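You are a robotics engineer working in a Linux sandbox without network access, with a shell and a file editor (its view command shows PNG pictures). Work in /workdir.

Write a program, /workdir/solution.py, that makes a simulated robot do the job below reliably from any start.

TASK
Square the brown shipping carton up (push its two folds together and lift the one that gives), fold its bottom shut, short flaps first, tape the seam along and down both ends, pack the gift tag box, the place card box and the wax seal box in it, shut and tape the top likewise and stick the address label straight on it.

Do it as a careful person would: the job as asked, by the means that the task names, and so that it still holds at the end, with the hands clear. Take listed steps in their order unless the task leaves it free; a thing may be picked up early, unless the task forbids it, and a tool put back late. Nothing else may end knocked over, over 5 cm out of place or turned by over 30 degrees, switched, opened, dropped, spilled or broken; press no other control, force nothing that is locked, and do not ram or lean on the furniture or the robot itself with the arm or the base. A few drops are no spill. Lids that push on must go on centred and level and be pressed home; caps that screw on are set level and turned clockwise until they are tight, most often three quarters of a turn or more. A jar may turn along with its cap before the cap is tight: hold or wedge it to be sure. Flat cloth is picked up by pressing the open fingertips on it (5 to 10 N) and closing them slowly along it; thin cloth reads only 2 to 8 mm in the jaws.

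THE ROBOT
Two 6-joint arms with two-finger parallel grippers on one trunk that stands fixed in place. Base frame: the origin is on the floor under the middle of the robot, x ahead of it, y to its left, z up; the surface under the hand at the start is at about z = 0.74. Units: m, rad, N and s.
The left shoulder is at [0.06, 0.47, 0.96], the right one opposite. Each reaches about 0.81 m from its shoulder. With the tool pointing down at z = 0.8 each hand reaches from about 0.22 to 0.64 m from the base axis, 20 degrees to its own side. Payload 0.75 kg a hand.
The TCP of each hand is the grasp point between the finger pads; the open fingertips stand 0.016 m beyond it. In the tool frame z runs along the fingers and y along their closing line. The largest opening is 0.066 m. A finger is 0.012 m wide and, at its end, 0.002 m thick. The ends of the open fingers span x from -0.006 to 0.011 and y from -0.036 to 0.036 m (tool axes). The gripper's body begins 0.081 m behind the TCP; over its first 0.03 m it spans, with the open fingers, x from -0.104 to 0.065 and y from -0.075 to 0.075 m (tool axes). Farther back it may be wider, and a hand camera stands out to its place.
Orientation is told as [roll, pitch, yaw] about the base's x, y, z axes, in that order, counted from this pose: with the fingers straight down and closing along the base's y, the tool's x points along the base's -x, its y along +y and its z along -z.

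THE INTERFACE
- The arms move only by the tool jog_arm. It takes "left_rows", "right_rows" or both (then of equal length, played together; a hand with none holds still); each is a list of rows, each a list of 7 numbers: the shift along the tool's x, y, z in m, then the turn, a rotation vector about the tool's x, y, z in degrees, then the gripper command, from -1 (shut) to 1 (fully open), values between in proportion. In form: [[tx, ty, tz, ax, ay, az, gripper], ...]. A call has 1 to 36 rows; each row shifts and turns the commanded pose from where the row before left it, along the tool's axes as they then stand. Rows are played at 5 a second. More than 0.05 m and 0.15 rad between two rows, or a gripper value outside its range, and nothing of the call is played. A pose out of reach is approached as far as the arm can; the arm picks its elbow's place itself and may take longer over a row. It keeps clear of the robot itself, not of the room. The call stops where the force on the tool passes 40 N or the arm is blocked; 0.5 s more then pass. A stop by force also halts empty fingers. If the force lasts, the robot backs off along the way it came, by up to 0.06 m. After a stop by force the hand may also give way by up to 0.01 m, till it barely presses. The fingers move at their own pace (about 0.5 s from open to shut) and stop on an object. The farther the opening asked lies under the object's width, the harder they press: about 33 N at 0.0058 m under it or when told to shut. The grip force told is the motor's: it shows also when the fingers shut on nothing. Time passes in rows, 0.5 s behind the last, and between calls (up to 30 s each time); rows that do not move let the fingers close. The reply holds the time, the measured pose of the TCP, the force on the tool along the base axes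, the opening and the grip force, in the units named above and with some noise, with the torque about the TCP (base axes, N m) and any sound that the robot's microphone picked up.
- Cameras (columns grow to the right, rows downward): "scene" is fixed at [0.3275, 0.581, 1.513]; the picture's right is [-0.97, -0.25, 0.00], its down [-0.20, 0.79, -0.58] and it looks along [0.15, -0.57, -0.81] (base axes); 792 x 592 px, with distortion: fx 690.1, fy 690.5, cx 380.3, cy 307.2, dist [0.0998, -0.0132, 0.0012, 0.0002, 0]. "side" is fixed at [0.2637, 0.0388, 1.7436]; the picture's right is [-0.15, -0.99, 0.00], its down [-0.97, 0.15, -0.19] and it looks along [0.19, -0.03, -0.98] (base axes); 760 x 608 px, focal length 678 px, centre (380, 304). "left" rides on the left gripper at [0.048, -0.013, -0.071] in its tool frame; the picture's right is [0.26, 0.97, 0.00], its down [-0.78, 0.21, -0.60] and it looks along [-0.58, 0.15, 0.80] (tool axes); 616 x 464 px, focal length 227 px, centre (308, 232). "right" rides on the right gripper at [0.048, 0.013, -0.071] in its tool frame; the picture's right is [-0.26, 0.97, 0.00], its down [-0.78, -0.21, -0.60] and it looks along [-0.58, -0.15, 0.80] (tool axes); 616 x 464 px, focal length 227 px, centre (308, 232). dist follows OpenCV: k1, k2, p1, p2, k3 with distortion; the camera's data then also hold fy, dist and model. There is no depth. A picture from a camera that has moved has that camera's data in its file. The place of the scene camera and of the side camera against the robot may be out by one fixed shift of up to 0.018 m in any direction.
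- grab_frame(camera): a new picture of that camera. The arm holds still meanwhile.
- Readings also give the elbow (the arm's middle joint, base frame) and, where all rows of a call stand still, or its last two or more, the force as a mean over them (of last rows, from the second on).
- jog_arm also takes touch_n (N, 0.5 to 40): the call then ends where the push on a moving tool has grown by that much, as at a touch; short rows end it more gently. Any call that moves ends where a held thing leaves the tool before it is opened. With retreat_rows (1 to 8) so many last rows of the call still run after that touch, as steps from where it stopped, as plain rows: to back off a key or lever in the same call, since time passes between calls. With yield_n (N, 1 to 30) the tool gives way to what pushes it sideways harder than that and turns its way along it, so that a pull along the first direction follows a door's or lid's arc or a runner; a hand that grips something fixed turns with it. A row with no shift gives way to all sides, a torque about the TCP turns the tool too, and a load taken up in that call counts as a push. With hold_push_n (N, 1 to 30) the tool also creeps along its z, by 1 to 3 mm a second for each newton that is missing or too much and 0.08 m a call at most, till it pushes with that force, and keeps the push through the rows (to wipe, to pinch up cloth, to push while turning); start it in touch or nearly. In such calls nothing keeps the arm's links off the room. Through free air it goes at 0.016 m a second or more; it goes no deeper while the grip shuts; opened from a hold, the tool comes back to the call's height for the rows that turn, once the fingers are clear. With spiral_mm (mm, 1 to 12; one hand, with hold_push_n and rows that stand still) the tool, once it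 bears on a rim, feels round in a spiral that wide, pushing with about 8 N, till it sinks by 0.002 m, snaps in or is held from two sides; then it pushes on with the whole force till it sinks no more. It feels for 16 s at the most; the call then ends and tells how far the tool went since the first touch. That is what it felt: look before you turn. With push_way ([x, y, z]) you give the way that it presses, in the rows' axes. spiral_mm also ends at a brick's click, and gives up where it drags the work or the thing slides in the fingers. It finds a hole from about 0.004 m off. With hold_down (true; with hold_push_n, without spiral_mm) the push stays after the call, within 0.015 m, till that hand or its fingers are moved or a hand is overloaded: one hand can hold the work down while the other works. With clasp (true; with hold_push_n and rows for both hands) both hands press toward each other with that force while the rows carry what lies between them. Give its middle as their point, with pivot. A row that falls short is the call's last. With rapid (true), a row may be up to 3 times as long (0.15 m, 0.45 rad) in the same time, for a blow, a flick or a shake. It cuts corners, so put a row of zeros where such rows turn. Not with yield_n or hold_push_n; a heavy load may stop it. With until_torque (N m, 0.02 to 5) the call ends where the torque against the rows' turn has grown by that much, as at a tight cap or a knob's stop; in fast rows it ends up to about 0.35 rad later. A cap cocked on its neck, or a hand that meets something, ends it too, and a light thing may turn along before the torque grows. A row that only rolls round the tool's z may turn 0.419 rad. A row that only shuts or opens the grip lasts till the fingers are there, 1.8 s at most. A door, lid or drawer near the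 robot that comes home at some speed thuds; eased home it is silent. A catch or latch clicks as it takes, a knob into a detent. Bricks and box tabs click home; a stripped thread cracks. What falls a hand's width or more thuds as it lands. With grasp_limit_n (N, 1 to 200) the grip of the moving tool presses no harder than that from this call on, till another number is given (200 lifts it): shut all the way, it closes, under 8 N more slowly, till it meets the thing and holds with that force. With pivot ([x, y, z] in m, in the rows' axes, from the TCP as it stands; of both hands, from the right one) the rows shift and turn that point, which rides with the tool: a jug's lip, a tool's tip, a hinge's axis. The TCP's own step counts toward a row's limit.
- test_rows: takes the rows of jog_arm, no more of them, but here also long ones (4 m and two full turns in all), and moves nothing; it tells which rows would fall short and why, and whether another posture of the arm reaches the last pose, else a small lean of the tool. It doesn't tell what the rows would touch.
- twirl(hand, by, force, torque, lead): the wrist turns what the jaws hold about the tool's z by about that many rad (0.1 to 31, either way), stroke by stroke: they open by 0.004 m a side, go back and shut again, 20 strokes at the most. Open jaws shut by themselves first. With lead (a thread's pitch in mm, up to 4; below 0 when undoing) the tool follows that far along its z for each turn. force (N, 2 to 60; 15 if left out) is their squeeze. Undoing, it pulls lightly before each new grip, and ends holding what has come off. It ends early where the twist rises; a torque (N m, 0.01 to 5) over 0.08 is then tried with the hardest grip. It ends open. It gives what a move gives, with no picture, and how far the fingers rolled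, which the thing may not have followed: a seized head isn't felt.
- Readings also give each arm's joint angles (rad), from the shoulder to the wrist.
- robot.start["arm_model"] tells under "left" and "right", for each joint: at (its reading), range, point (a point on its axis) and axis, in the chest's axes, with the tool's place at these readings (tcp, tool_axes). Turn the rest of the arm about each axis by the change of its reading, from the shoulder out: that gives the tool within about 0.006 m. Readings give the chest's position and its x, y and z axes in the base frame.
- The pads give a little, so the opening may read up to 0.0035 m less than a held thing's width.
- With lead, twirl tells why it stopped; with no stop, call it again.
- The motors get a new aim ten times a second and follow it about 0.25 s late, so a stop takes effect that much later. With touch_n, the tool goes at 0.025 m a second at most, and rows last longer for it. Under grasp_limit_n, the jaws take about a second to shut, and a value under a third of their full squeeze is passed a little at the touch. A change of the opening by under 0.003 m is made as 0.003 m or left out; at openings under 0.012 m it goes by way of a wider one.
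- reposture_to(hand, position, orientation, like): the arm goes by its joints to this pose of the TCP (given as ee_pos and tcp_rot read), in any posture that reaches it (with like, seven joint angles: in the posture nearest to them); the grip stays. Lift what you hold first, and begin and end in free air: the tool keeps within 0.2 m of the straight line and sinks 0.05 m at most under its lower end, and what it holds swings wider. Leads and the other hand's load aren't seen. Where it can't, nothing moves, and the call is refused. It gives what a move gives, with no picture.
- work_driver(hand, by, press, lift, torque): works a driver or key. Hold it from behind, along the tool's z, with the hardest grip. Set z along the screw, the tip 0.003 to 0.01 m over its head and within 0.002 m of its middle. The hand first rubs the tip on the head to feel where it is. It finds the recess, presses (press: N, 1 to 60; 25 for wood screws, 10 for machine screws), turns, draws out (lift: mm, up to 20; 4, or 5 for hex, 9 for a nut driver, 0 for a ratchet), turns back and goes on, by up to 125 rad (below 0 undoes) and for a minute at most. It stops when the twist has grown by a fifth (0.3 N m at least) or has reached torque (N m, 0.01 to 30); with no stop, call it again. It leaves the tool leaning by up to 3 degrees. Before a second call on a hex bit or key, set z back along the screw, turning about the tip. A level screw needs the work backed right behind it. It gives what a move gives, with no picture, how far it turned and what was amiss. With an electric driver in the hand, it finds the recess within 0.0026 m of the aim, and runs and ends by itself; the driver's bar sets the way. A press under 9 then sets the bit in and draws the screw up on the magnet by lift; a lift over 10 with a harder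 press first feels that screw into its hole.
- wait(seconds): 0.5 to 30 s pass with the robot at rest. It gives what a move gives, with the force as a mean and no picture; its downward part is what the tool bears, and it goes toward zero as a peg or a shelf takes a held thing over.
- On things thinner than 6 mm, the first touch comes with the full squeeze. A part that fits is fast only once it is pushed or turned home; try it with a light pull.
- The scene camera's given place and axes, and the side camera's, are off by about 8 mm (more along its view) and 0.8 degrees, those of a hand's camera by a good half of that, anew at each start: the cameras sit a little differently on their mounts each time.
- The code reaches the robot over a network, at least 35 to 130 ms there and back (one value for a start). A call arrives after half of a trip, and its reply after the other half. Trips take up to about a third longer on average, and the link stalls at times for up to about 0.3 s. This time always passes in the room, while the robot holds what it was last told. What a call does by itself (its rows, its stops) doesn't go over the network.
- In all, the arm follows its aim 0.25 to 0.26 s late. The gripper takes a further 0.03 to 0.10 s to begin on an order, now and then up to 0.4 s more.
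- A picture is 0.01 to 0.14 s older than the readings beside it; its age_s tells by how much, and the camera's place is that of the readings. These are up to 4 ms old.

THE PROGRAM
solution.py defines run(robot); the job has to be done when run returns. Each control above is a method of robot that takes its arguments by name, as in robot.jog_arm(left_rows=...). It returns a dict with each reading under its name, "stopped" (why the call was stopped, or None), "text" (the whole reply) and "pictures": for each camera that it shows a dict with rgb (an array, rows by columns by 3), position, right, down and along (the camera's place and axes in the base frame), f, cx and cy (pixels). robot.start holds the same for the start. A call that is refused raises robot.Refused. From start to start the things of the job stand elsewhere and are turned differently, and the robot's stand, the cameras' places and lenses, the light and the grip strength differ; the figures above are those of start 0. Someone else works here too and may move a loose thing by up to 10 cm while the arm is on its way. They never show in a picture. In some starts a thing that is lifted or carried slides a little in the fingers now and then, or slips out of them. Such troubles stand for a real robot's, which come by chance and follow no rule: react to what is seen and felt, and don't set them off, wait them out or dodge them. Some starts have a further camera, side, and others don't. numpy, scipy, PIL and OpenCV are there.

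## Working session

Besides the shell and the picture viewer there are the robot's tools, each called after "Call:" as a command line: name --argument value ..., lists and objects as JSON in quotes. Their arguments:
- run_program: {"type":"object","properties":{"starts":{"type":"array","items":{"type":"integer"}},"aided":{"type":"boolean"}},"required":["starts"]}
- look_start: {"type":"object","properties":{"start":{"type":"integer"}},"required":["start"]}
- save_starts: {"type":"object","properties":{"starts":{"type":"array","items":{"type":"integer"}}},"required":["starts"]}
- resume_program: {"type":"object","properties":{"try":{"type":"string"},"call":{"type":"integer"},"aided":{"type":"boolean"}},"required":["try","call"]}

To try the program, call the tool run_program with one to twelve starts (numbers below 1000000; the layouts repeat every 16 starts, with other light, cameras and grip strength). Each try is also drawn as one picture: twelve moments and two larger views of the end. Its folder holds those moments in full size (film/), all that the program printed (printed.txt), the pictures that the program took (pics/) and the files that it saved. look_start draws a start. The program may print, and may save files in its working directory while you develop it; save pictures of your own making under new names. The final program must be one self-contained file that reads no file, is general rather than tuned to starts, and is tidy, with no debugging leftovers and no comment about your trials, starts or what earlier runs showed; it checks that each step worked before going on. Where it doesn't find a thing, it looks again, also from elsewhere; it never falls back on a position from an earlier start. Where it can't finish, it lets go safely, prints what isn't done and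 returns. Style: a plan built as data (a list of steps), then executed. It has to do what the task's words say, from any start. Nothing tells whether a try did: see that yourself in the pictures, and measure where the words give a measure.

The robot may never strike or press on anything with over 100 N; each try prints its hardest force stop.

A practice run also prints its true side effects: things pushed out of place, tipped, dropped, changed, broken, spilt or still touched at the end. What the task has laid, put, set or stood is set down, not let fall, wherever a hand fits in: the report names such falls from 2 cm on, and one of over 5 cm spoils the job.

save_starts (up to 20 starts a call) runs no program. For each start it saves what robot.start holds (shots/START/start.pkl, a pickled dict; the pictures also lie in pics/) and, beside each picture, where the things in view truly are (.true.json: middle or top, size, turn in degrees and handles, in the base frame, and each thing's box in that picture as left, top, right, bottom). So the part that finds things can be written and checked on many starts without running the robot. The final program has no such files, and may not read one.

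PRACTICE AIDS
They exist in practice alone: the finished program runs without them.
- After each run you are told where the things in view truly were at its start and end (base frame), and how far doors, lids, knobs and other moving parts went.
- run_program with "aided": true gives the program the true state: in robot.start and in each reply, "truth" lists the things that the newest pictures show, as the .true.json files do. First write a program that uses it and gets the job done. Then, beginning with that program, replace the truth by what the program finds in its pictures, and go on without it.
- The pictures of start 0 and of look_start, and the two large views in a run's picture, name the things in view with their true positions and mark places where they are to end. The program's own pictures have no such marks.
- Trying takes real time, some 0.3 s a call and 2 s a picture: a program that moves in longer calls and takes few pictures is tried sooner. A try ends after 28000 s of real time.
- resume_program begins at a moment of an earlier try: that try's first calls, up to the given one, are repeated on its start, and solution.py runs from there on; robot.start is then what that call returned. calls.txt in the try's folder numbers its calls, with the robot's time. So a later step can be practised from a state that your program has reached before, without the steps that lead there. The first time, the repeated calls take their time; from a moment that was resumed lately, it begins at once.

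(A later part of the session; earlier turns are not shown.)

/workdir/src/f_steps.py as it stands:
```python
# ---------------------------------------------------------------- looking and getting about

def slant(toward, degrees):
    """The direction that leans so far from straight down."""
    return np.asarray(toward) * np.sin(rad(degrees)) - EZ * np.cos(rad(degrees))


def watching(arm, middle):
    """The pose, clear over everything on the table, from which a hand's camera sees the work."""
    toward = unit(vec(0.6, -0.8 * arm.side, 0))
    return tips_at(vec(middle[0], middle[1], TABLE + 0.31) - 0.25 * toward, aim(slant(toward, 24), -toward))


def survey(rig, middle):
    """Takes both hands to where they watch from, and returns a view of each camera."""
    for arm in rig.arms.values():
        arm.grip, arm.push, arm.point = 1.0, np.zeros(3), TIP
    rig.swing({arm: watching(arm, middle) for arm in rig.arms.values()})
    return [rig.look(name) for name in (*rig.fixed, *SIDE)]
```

```bash
cd /workdir && ls && cat e.py
```

```text
__pycache__
calib.pkl
dry.py
e.py
fitarm.py
last
lib.py
mk
mont.py
old
pics
runs
shots
shots.png
solution.py
src
start0
t.py
truthlib.py
v
RESUME='/workdir/runs/017_start15/ck_cal.pkl'
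def main(rig):
    L,R=rig.left,rig.right
    C=lying(rig.flat); u,v=C.R[:,0],C.R[:,1]; o=vec(*C.p[:2],TABLE)
    for a in (L,R): a.grip=0.5
    for name,vv,d in (('wall',0,-0.03*v),('flap',-0.08,0.03*v)):
        P={L:tips_at(o-0.04*u+vv*v+0.007*EZ,aim(slant(u,20),-u)),R:tips_at(o+0.18*u+vv*v+0.007*EZ,aim(slant(-u,20),u))}
        rig.swing({a:p+0.08*EZ for a,p in P.items()}); rig.move({a:p+0.015*EZ for a,p in P.items()}); rig.settle(L,R)
        for a in P: a.push=-6*EZ
        rig.move(P,0.03); say(rig,name); tcarton()
        for k in (0.5,1):
            for a in P: a.push=-6*EZ+3*unit(d)
            rig.move({a:p+k*d for a,p in P.items()},0.03); say(rig,name); tcarton()
        for a in P: a.push=0*EZ
        rig.move({a:p+(d+0.05*EZ) for a,p in P.items()},0.1); tcarton()
```

```bash
cd /workdir && wc -l src/*.py && cat src/a_geo.py src/c_rig.py
```

```text
  130 src/a_geo.py
  176 src/b_vis.py
  259 src/c_rig.py
  201 src/d_models.py
   21 src/f_steps.py
  113 src/z_dev.py
  900 total
import cv2
import numpy as np
from scipy.optimize import least_squares
from scipy.spatial.transform import Rotation

# ---------------------------------------------------------------- geometry

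EX, EY, EZ = np.eye(3)
TABLE = 0.74
rad, deg = np.radians, np.degrees
norm = np.linalg.norm


class Trouble(Exception):
    """A step did not come off."""


def vec(*a):
    return np.array(a, float)


def unit(v):
    v = np.asarray(v, float)
    return v / norm(v)


def rot(v):
    """Rotation matrix of a rotation vector."""
    t = norm(v)
    if t < 1e-12:
        return np.eye(3)
    x, y, z = np.asarray(v) / t
    k = np.array([[0, -z, y], [z, 0, -x], [-y, x, 0]])
    return np.eye(3) + np.sin(t) * k + (1 - np.cos(t)) * k @ k


def rotvec(R):
    return Rotation.from_matrix(R).as_rotvec()


def wrap(a, period=2 * np.pi):
    return (a + period / 2) % period - period / 2


def heading(a):
    return vec(np.cos(a), np.sin(a), 0)


def aim(z, x):
    """Axes whose z is as given and whose x lies as near as it can to the given one."""
    z = unit(z)
    x = unit(x - z * (z @ np.asarray(x, float)))
    return np.column_stack([x, np.cross(z, x), z])


class Pose:
    """A place and axes; pose @ pose chains them, pose(points) maps points outward."""

    def __init__(self, p=(0, 0, 0), R=np.eye(3)):
        self.p, self.R = np.array(p, float), np.array(R, float)

    def __matmul__(self, other):
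        return Pose(self.p + self.R @ other.p, self.R @ other.R)

    def __call__(self, points):
        return np.asarray(points, float) @ self.R.T + self.p

    def __add__(self, shift):
        return Pose(self.p + shift, self.R)

    def inv(self):
        return Pose(-self.R.T @ self.p, self.R.T)

    def toward(self, other, t):
        return Pose(self.p + t * (other.p - self.p), self.R @ rot(t * rotvec(self.R.T @ other.R)))

    def gap(self, other):
        return norm(other.p - self.p), norm(rotvec(self.R.T @ other.R))


# ---------------------------------------------------------------- the arms' kinematics

SIDE = {"left": 1, "right": -1}
Q_LOW = vec(-3.054, -1.815, 0.035, -3.054, -1.832, -3.054)
Q_HIGH = vec(3.054, 1.221, 3.106, 3.054, 2.199, 3.054)
UPPER, CRANK, FORE, HAND = np.hypot(0.3, 0.06), np.arctan2(0.06, 0.3), 0.3, 0.2
DOWN = np.diag([-1.0, 1.0, -1.0])
FLANGE = np.array([[0, 0, 1], [0, 1, 0], [-1, 0, 0.0]])
TIP = vec(0.004, 0, 0.016)


def shoulder(hand):
    return vec(0.06, 0.47 * SIDE[hand], 0.96)


def chain(hand, q):
    """Points on the six joint axes, the axes and the pose of the TCP."""
    s, base = SIDE[hand], shoulder(hand)
    R1 = rot(-s * q[0] * EZ)
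    elbow = base + R1 @ rot(q[1] * EY) @ vec(0.06, 0, 0.3)
    R3 = R1 @ rot((q[1] + q[2] - np.pi / 2) * EY)
    wrist = elbow + FORE * R3[:, 0]
    R4 = R3 @ rot(-s * q[3] * EX)
    R6 = R4 @ rot(q[4] * EY) @ rot(-s * q[5] * EX)
    axes = [-s * EZ, R1[:, 1], R1[:, 1], -s * R3[:, 0], R4[:, 1], -s * R6[:, 0]]
    points = [base, base, elbow, wrist, wrist, wrist]
    return np.array(points), np.array(axes), Pose(wrist + HAND * R6[:, 0], R6 @ FLANGE)


def forward(hand, q):
    return chain(hand, q)[2]


def inverse(hand, pose, near):
    """Elbow-up joint angles for a pose, the nearest to `near` first; limits are not checked."""
    s = SIDE[hand]
    w = pose.p - HAND * pose.R[:, 2] - shoulder(hand)
    c = (w @ w - UPPER ** 2 - FORE ** 2) / (2 * UPPER * FORE)
    if abs(c) > 1:
        return []
    bend = np.arccos(c)
    q1 = -s * np.arctan2(w[1], w[0])
    q2 = np.arctan2(np.hypot(w[0], w[1]), w[2]) - np.arctan2(FORE * np.sin(bend), UPPER + FORE * c) - CRANK
    q3 = bend + CRANK
    M = (rot(-s * q1 * EZ) @ rot((q2 + q3 - np.pi / 2) * EY)).T @ pose.R @ FLANGE.T
    found = [vec(q1, q2, q3, -s * np.arctan2(k * M[1, 0], -k * M[2, 0]), k * np.arccos(np.clip(M[0, 0], -1, 1)),
                 -s * np.arctan2(k * M[0, 1], k * M[0, 2])) for k in (1, -1)]
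    return sorted(found, key=lambda q: np.abs(q - near)[3:].sum())


# ---------------------------------------------------------------- moving the arms

LAG = rad(vec(0.1, 0.8, 0.48, 0.25, 0.27, 0.2))         # how far friction keeps each joint behind its command
DROOP = rad(vec(0, 0.21, 0.3, 1.6, 1.6, 1.6))           # how far each joint sinks for 1 N m of the arm's own weight
GIVE = rad(vec(0.76, 0.18, 0.16, 0.85, 0.16, 3.0))      # how far each joint gives to 1 N m from outside
STRETCHED = vec(-9, -9, CRANK + 0.1, -9, -9, -9)
ERROR_SPREAD = np.r_[rad(vec(0.8, 0.5, 0.5, 3, 2, 3)), 0.012, 0.012, 0.002, [0.0035] * 3, [rad(0.5)] * 3]


def read_pose(reply, hand):
    return Pose(reply[hand + "_ee_pos"], Rotation.from_euler("xyz", reply[hand + "_tcp_rot"]).as_matrix() @ DOWN)


def tips_at(point, R):
    """The pose of the TCP that puts the middle of the fingertips at a point."""
    return Pose(point - R @ TIP, R)


class Arm:
    """One arm: how its true pose differs from its readings, and what to command to reach a true pose."""

    def __init__(self, hand, start):
        self.hand, self.side = hand, SIDE[hand]
        self.error = np.zeros(15)                       # joint offsets, shift of the base, shift and turn of the camera
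        self.sightings = []
        self.command = read_pose(start, hand)
        self.mount = self.command.inv() @ camera_pose(start["pictures"][hand])
        self.read(start)
        self.aim = self.q.copy()                        # the joint readings that the last row was meant to give
        self.trend, self.bias = np.zeros(6), np.zeros(6)
        self.grip, self.load, self.push, self.point = 1.0, (0.0, np.zeros(3)), np.zeros(3), TIP

    def read(self, reply):
        rough = np.delete(reply[self.hand + "_joint angles"], 2)
        self.q = (inverse(self.hand, read_pose(reply, self.hand), rough) or [rough])[0]
        self.opening = reply[self.hand + "_finger_gap"]
        self.force = vec(*reply[self.hand + "_wrist_force"])

    def true(self, q, error=None):
        error = self.error if error is None else error
        return forward(self.hand, q + error[:6]) + error[6:9]

    def eye(self, error=None):
        error = self.error if error is None else error
        return Pose(self.mount.p + error[9:12], rot(error[12:]) @ self.mount.R)

    @property
    def pose(self):
        return self.true(self.q)

    @property
    def goal(self):
        return self.true(self.aim)

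    def solve(self, pose, near=None, margin=0.06):
        """The joint readings for a true pose, or None."""
        near = self.aim if near is None else near
        for q in inverse(self.hand, pose + -self.error[6:9], near + self.error[:6]):
            q = q - self.error[:6]
            if (q > Q_LOW + margin).all() and (q < Q_HIGH - margin).all() and q[2] > CRANK + 0.15:
                return q
        return None

    def sag(self, q):
        """How far the joints give under the arm's own weight, the load and the push that is asked for."""
        points, axes, tcp = chain(self.hand, q)

        def torque(at, force, joints=6):
            return (np.cross(at - points, force) * axes).sum(1) * (np.arange(6) < joints)

        weight = -9.81 * EZ
        own = torque(points[2], 0.7 * weight, 2) + torque(points[3], 0.5 * weight, 3) + torque(tcp((-0.015, 0, -0.12)), 0.3 * weight)
        return DROOP * own + GIVE * (torque(tcp(self.load[1]), self.load[0] * weight) - torque(tcp(self.point), self.push)) + self.bias

    def ask(self, q):
        """What to command for the joints to come to rest at q."""
        self.trend = np.clip(self.trend + (q - self.aim) / rad(0.12), -1, 1)
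        return np.clip(q - self.sag(q) + LAG * self.trend, np.maximum(Q_LOW + 0.01, STRETCHED), Q_HIGH - 0.01)

    def row(self, q):
        command = forward(self.hand, self.ask(q))
        step = self.command.inv() @ command
        shift, turn = step.p, rotvec(step.R)
        shift, turn = shift * min(1, 0.0495 / (norm(shift) + 1e-12)), turn * min(1, 0.149 / (norm(turn) + 1e-12))
        self.command, self.aim = self.command @ Pose(shift, rot(turn)), q
        return [float(x) for x in (*shift, *deg(turn), self.grip)]

    def calibrate(self, q, pose, information):
        """Takes in one sighting of the camera's true pose at the joint readings q."""
        floor = np.diag([0.0005 ** 2] * 3 + [0.002 ** 2] * 3)
        weight = np.linalg.cholesky(np.linalg.inv(np.linalg.inv(information) + floor)).T
        self.sightings.append((q, pose, weight))

        def misses(x):
            out = []
            for q, seen, weight in self.sightings:
                eye = self.true(q, x * ERROR_SPREAD) @ self.eye(x * ERROR_SPREAD)
                out.append(weight @ np.r_[seen.p - eye.p, rotvec(seen.R @ eye.R.T)])
            return np.concatenate(out)

        fit = least_squares(lambda x: np.r_[misses(x), x], self.error / ERROR_SPREAD, loss="soft_l1", f_scale=2.0)
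        self.error = fit.x * ERROR_SPREAD
        return np.abs(misses(fit.x)).max()


class Rig:
    """Both arms and all cameras, in the frame in which the mat lies where it was first seen."""

    def __init__(self, robot):
        self.robot, self.reply = robot, robot.start
        self.arms = {hand: Arm(hand, robot.start) for hand in SIDE}
        self.left, self.right = self.arms["left"], self.arms["right"]
        self.fixed = {name: camera_pose(p) for name, p in robot.start["pictures"].items() if name not in SIDE}
        self.white = {name: vec(5.45, 0, 0.02) for name in robot.start["pictures"]}
        self.mat = None

    def call(self, control, **arguments):
        self.reply = getattr(self.robot, control)(**arguments)
        for arm in self.arms.values():
            arm.read(self.reply)
        return self.reply

    def look(self, name):
        picture = self.robot.grab_frame(camera=name)["pictures"][name]
        if name in self.fixed:
            return View(name, picture, self.fixed[name], self.white[name])
        arm = self.arms[name]
        q = (inverse(name, camera_pose(picture) @ arm.mount.inv(), arm.q) or [arm.q])[0]
        view = View(name, picture, arm.true(q) @ arm.eye(), self.white[name])
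        view.q = q
        return view

    def play(self, tracks, **options):
        """Plays joint tracks ({arm: [q, ...]}) together, a row for each entry. False where it was stopped."""
        count = max(len(track) for track in tracks.values())
        for first in range(0, count, 36):
            rows = {arm.hand + "_rows": [arm.row(track[min(k, len(track) - 1)]) for k in range(first, min(count, first + 36))]
                    for arm, track in tracks.items()}
            reply = self.call("jog_arm", **rows, **options)
            if reply["stopped"] or "out of reach" in reply["text"]:
                for arm in tracks:
                    arm.aim = arm.q.copy()
                    arm.command = forward(arm.hand, arm.q if reply["stopped"] else arm.ask(arm.q))
                return False
        return True

    def follow(self, paths, **options):
        """Plays paths of true poses ({arm: [pose, ...]}) together, with more rows where one would be too long."""
        tracks = {}
        for arm, path in paths.items():
            tracks[arm] = [arm.aim]
            for pose in path:
                q = arm.solve(pose, tracks[arm][-1])
                if q is None or np.abs(q - tracks[arm][-1]).max() > 1.5:
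                    raise Trouble(f"the {arm.hand} hand can't reach {np.round(pose.p, 3)}")
                tracks[arm].append(q)
        count = max(len(track) for track in tracks.values())
        fine = {arm: [] for arm in tracks}
        for k in range(1, count):
            ends = {arm: (track[min(k - 1, len(track) - 1)], track[min(k, len(track) - 1)]) for arm, track in tracks.items()}
            parts = max(joint_rows(arm, a, b) for arm, (a, b) in ends.items())
            for arm, (a, b) in ends.items():
                fine[arm] += [a + (b - a) * (j + 1) / parts for j in range(parts)]
        return self.play(fine, **options)

    def move(self, goals, speed=0.2, **options):
        """Straight lines through one or more poses ({arm: pose or [pose, ...]}), the hands keeping pace."""
        goals = {arm: [arm.goal] + (list(goal) if isinstance(goal, list) else [goal]) for arm, goal in goals.items()}
        paths = {arm: [] for arm in goals}
        for k in range(1, max(len(goal) for goal in goals.values())):
            ends = {arm: (goal[min(k - 1, len(goal) - 1)], goal[min(k, len(goal) - 1)]) for arm, goal in goals.items()}
            parts = max(1, *(int(np.ceil(max(d, a / 3) * 5 / speed - 1e-6)) for d, a in (p.gap(q) for p, q in ends.values())))
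            for arm, (a, b) in ends.items():
                paths[arm] += [a.toward(b, (j + 1) / parts) for j in range(parts)]
        return self.follow(paths, **options)

    def swing(self, goals):
        """Goes by the joints to poses or joint readings, through free air."""
        ends = {arm: arm.solve(goal) if isinstance(goal, Pose) else goal for arm, goal in goals.items()}
        if any(q is None for q in ends.values()):
            raise Trouble("a pose is out of reach")
        parts = max(joint_rows(arm, arm.aim, q) for arm, q in ends.items())
        return self.play({arm: [arm.aim + (q - arm.aim) * (j + 1) / parts for j in range(parts)] for arm, q in ends.items()})

    def sync(self, arm, q):
        """Goes by the joints to q, and leaves the commanded pose known exactly."""
        arm.command, arm.aim = forward(arm.hand, arm.ask(q)), q
        self.call("reposture_to", hand=arm.hand, position=arm.command.p.tolist(), like=np.insert(q, 2, 0).tolist(),
                  orientation=Rotation.from_matrix(arm.command.R @ DOWN).as_euler("xyz").tolist())

    def settle(self, *arms):
        """In free air: learns by how much the joints have missed their aim, and makes up for it."""
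        for arm in arms:
            miss = arm.q - arm.aim
            arm.bias += miss * np.where(miss * arm.trend < 0, 1.0, 0.7)
            arm.trend = np.where(np.abs(miss) > rad(0.15), -np.sign(miss), arm.trend)
        self.play({arm: [arm.aim] for arm in arms})

    def grip(self, grips, rows=1, **options):
        for arm, value in grips.items():
            arm.grip = value
        self.play({arm: [arm.aim] * rows for arm in grips}, **options)


def joint_rows(arm, a, b):
    """How many rows a straight move of the joints takes."""
    poses = [forward(arm.hand, a + (b - a) * t) for t in np.linspace(0, 1, 5 if np.abs(b - a).max() > 0.3 else 2)]
    rate = max(max(d / 0.044, turn / 0.135) for d, turn in (p.gap(q) for p, q in zip(poses, poses[1:]))) * (len(poses) - 1)
    return max(1, int(np.ceil(max(rate, np.abs(b - a).max() / 0.25))))


# ---------------------------------------------------------------- calibration

# camera's place from the mat's middle (y to the hand's own side), height over the table, and the wrist's roll
SIGHTINGS = [(-0.13, 0.22, 0.36, 0.6), (-0.04, 0.14, 0.27, 2.3), (-0.17, 0.05, 0.27, 1.2), (-0.2, 0.15, 0.24, -0.8),
             (-0.02, 0.25, 0.30, -1.9), (-0.12, 0.1, 0.33, -0.2), (-0.1, 0.2, 0.3, 1.7)]


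def parked(arm):
    return vec(0.25, -0.45, 1.75, 0, 1.75, 0.25)


def gaze(arm, eye, target, roll):
    """Joint readings that put the hand's camera at `eye`, looking at `target`, with the wrist rolled about so."""
    poses = [Pose(eye, aim(target - eye, heading(a))) @ arm.eye().inv() for a in np.arange(0, 2 * np.pi, 0.2)]
    found = [q for q in (arm.solve(pose, vec(0, 0, 0, 0, 1.5, roll), 0.15) for pose in poses) if q is not None]
    found = [q for q in found if q[2] > 0.55 and q[4] > 0.25 and abs(q[3]) < 1.4]
    return min(found, key=lambda q: abs(q[5] - roll), default=None)


def calibrate(rig):
    for arm in rig.arms.values():
        rig.sync(arm, parked(arm))
    views = [rig.look(name) for name in rig.fixed]
    rig.mat = find_mat(views)
    if rig.mat is None:
        raise Trouble("the mat is not to be seen")
    for view in views:
        if align_to_mat(view, rig.mat, 0.012, 0.015, (25, 12, 6, 3, 2)) is not None:
            rig.fixed[view.name] = view.pose
        rig.white[view.name] = table_white(view, rig.mat)
    for arm in rig.arms.values():
        for x, y, z, roll in SIGHTINGS:
            q = gaze(arm, rig.mat + vec(x, y * arm.side, z), rig.mat + vec(-0.02, 0.03 * arm.side, 0), roll)
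            if q is None:
                continue
            rig.sync(arm, q)
            view = rig.look(arm.hand)
            information = align_to_mat(view, rig.mat, 0.02, 0.06, (45, 25, 12, 6, 3, 2))
            if information is not None and view.grid_marks > 50:
                rig.white[arm.hand] = table_white(view, rig.mat)
                worst = arm.calibrate(view.q, view.pose, information)
                if len(arm.sightings) >= 5 and worst < 4:
                    break
        rig.sync(arm, parked(arm))
        if len(arm.sightings) < 3:
            raise Trouble(f"the {arm.hand} hand's camera can't be set against the mat")
```

Call:
resume_program --try "017_start15" --call 28 --aided true

```text
start 15: the program ran to its end; ended at 50 s after 14 calls; force stops 0; side effects: none; picture: runs/038_start15/film.png
truly, at the start (base frame, m): brown shipping carton middle [0.482, 0.034, 0.742], turned -87.0 degrees; gift tag box middle [0.605, -0.354, 0.764], turned -165.0 degrees; brown shipping carton inside top [0.443, 0.032, 0.818], turned -87.0 degrees; place card box middle [0.462, -0.381, 0.763], turned -165.0 degrees; wax seal box middle [0.513, -0.29, 0.766], turned -165.0 degrees; address label middle [0.383, 0.266, 0.815], turned -103.0 degrees; brown shipping carton left bottom flap middle [0.401, 0.06, 0.748], turned to 0.0 degrees (shut 90.0, open 0.0); brown shipping carton front bottom flap middle [0.399, 0.029, 0.742], turned to 0.0 degrees (shut 90.0, open 0.0); brown shipping carton left wall middle [0.481, 0.064, 0.748], turned to 2.0 degrees (shut 90.0, open 0.0); label feeder middle [0.427, 0.256, 0.777], turned -103.0 degrees; brown shipping carton back bottom flap middle [0.406, -0.12, 0.751], turned to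 0.0 degrees (shut 90.0, open 0.0); brown shipping carton left top flap middle [0.561, 0.068, 0.748], turned to 0.0 degrees (shut 90.0, open 0.0); brown shipping carton front top flap middle [0.566, 0.038, 0.742], turned to 0.0 degrees (shut 90.0, open 0.0); brown shipping carton back wall middle [0.49, -0.116, 0.751], turned to 178.0 degrees (shut 90.0, open 0.0); brown shipping carton back top flap middle [0.574, -0.112, 0.751], turned to 0.0 degrees (shut 90.0, open 0.0); red tape gun middle [0.58, 0.33, 0.769], turned -90.0 degrees
truly, at the end (base frame, m): brown shipping carton middle [0.489, 0.037, 0.742], turned -87.0 degrees; gift tag box middle [0.605, -0.354, 0.764], turned -165.0 degrees; brown shipping carton inside top [0.449, 0.035, 0.818], turned -87.0 degrees; place card box middle [0.462, -0.381, 0.763], turned -165.0 degrees; wax seal box middle [0.513, -0.29, 0.766], turned -165.0 degrees; address label middle [0.383, 0.266, 0.815], turned -103.0 degrees; brown shipping carton left bottom flap middle [0.407, 0.063, 0.748], turned to 0.3 degrees (shut 90.0, open 0.0); brown shipping carton back bottom flap middle [0.414, -0.117, 0.751], turned to 0.5 degrees (shut 90.0, open 0.0); brown shipping carton left wall middle [0.487, 0.067, 0.748], turned to 2.0 degrees (shut 90.0, open 0.0); brown shipping carton front bottom flap middle [0.405, 0.032, 0.742], turned to 0.0 degrees (shut 90.0, open 0.0); brown shipping carton right wall middle [0.499, -0.143, 0.744], turned to 2.0 degrees (shut 90.0, open 0.0); brown shipping carton back wall middle [0.498, -0.112, 0.751], turned to 178.0 degrees (shut 90.0, open 0.0); brown shipping carton left top flap middle [0.567, 0.072, 0.748], turned to 0.0 degrees (shut 90.0, open 0.0); brown shipping carton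 back top flap middle [0.581, -0.108, 0.751], turned to 0.0 degrees (shut 90.0, open 0.0); brown shipping carton front top flap middle [0.573, 0.042, 0.742], turned to 0.0 degrees (shut 90.0, open 0.0); label feeder middle [0.427, 0.256, 0.777], turned -103.0 degrees
truly, parts that move: brown shipping carton left bottom flap turns from 90 (shut) to 0 (open) degrees: 0 at the start, 0 to 0.3 on the way, 0.3 at the end; brown shipping carton front bottom flap turns from 90 (shut) to 0 (open) degrees: 0 at the start, 0 to 0.1 on the way, 0 at the end; brown shipping carton left wall turns from 90 (shut) to 0 (open) degrees: 2 at the start, 2 to 2 on the way, 2 at the end; brown shipping carton back bottom flap turns from 90 (shut) to 0 (open) degrees: 0 at the start, 0 to 0.5 on the way, 0.5 at the end; brown shipping carton left top flap turns from 90 (shut) to 0 (open) degrees: 0 at the start, 0 to 0 on the way, 0 at the end; brown shipping carton front top flap turns from 90 (shut) to 0 (open) degrees: 0 at the start, 0 to 0 on the way, 0 at the end; brown shipping carton back wall turns from 90 (shut) to 0 (open) degrees: 178 at the start, 178 to 178 on the way, 178 at the end; brown shipping carton back top flap turns from 90 (shut) to 0 (open) degrees: 0 at the start, 0 to 0 on the way, 0 at the end
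```

```bash
cd /workdir && ./last && cat src/d_models.py src/f_steps.py src/z_dev.py
```

```text
## runs/038_start15
[32 t=38.1] wall l tip[0.486 0.078 0.75 ] e[0.8 4.5 3.4] r[0.2 0.1 0.9] F[-12.   10.4  18.7] gap0.0499
[32 t=38.1] wall r tip[ 0.496 -0.147  0.755] e[-0.7 -1.   8.3] r[-0.   0.2  0.2] F[-11.4 -10.   24.2] gap0.049
     [0.443, 0.032, 0.818] -87.0 backB=0 backT=0 backW=178 frontB=0 frontT=0 leftB=0 leftT=0 leftW=2
[33 t=39.3] wall l tip[0.476 0.078 0.751] e[5.7 4.6 4.2] r[-0.4 -0.5  1. ] F[13.1 -5.7  5. ] gap0.0496
[33 t=39.3] wall r tip[ 0.49  -0.148  0.756] e[ 8.5 -1.2  9.2] r[ 0.4 -1.  -0.9] F[12.7  3.5  7.5] gap0.0493
     [0.435, 0.031, 0.818] -86.0 backB=0 backT=0 backW=178 frontB=0 frontT=0 leftB=0 leftT=0 leftW=2
[34 t=40.7] wall l tip[0.461 0.076 0.751] e[5.8 3.8 4.1] r[-0.4 -0.5  0.9] F[11.9 -5.6  4.2] gap0.0496
[34 t=40.7] wall r tip[ 0.476 -0.149  0.756] e[ 9.2 -1.9  9.2] r[ 1.  -0.9 -0.9] F[11.   3.7  7.4] gap0.0493
     [0.42, 0.029, 0.818] -86.0 backB=0 backT=0 backW=178 frontB=0 frontT=0 leftB=0 leftT=0 leftW=2
     [0.416, 0.03, 0.818] -87.0 backB=0 backT=0 backW=178 frontB=0 frontT=0 leftB=0 leftT=0 leftW=2
[39 t=46.0] flap l tip[0.407 0.07  0.751] e[1.4 0.5 4. ] r[0.1 0.2 0.2] F[-12.6  12.1  20.6] gap0.0496
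[39 t=46.0] flap r tip[ 0.417 -0.15   0.755] e[ 0.3 -0.4  8.2] r[ 0.5 -0.2  0.2] F[ -9.1 -10.6  28.1] gap0.0493
     [0.417, 0.03, 0.818] -87.0 backB=0 backT=0 backW=178 frontB=0 frontT=0 leftB=0 leftT=0 leftW=2
[40 t=47.2] flap l tip[0.425 0.074 0.751] e[4.8 3.3 3.9] r[ 0.  -0.2  0.3] F[-12.    9.5  14.9] gap0.0496
[40 t=47.2] flap r tip[ 0.435 -0.147  0.755] e[3.5 2.3 8.4] r[ 0.7 -0.4  0. ] F[-15.1  -8.3  20.5] gap0.0502
     [0.435, 0.033, 0.818] -87.0 backB=0 backT=0 backW=178 frontB=0 frontT=0 leftB=0 leftT=0 leftW=2
[41 t=48.5] flap l tip[0.44  0.075 0.751] e[4.7 3.8 3.7] r[-0.1 -0.2  0.3] F[-12.1  10.1  13.6] gap0.0499
[41 t=48.5] flap r tip[ 0.45  -0.145  0.755] e[3.7 2.9 8.4] r[ 0.5 -0.6 -0. ] F[-13.   -7.7  21.1] gap0.0505
     [0.45, 0.035, 0.818] -87.0 backB=0 backT=0 backW=178 frontB=0 frontT=0 leftB=0 leftT=0 leftW=2
     [0.449, 0.035, 0.818] -87.0 backB=0 backT=0 backW=178 frontB=0 frontT=0 leftB=0 leftT=0 leftW=2
```

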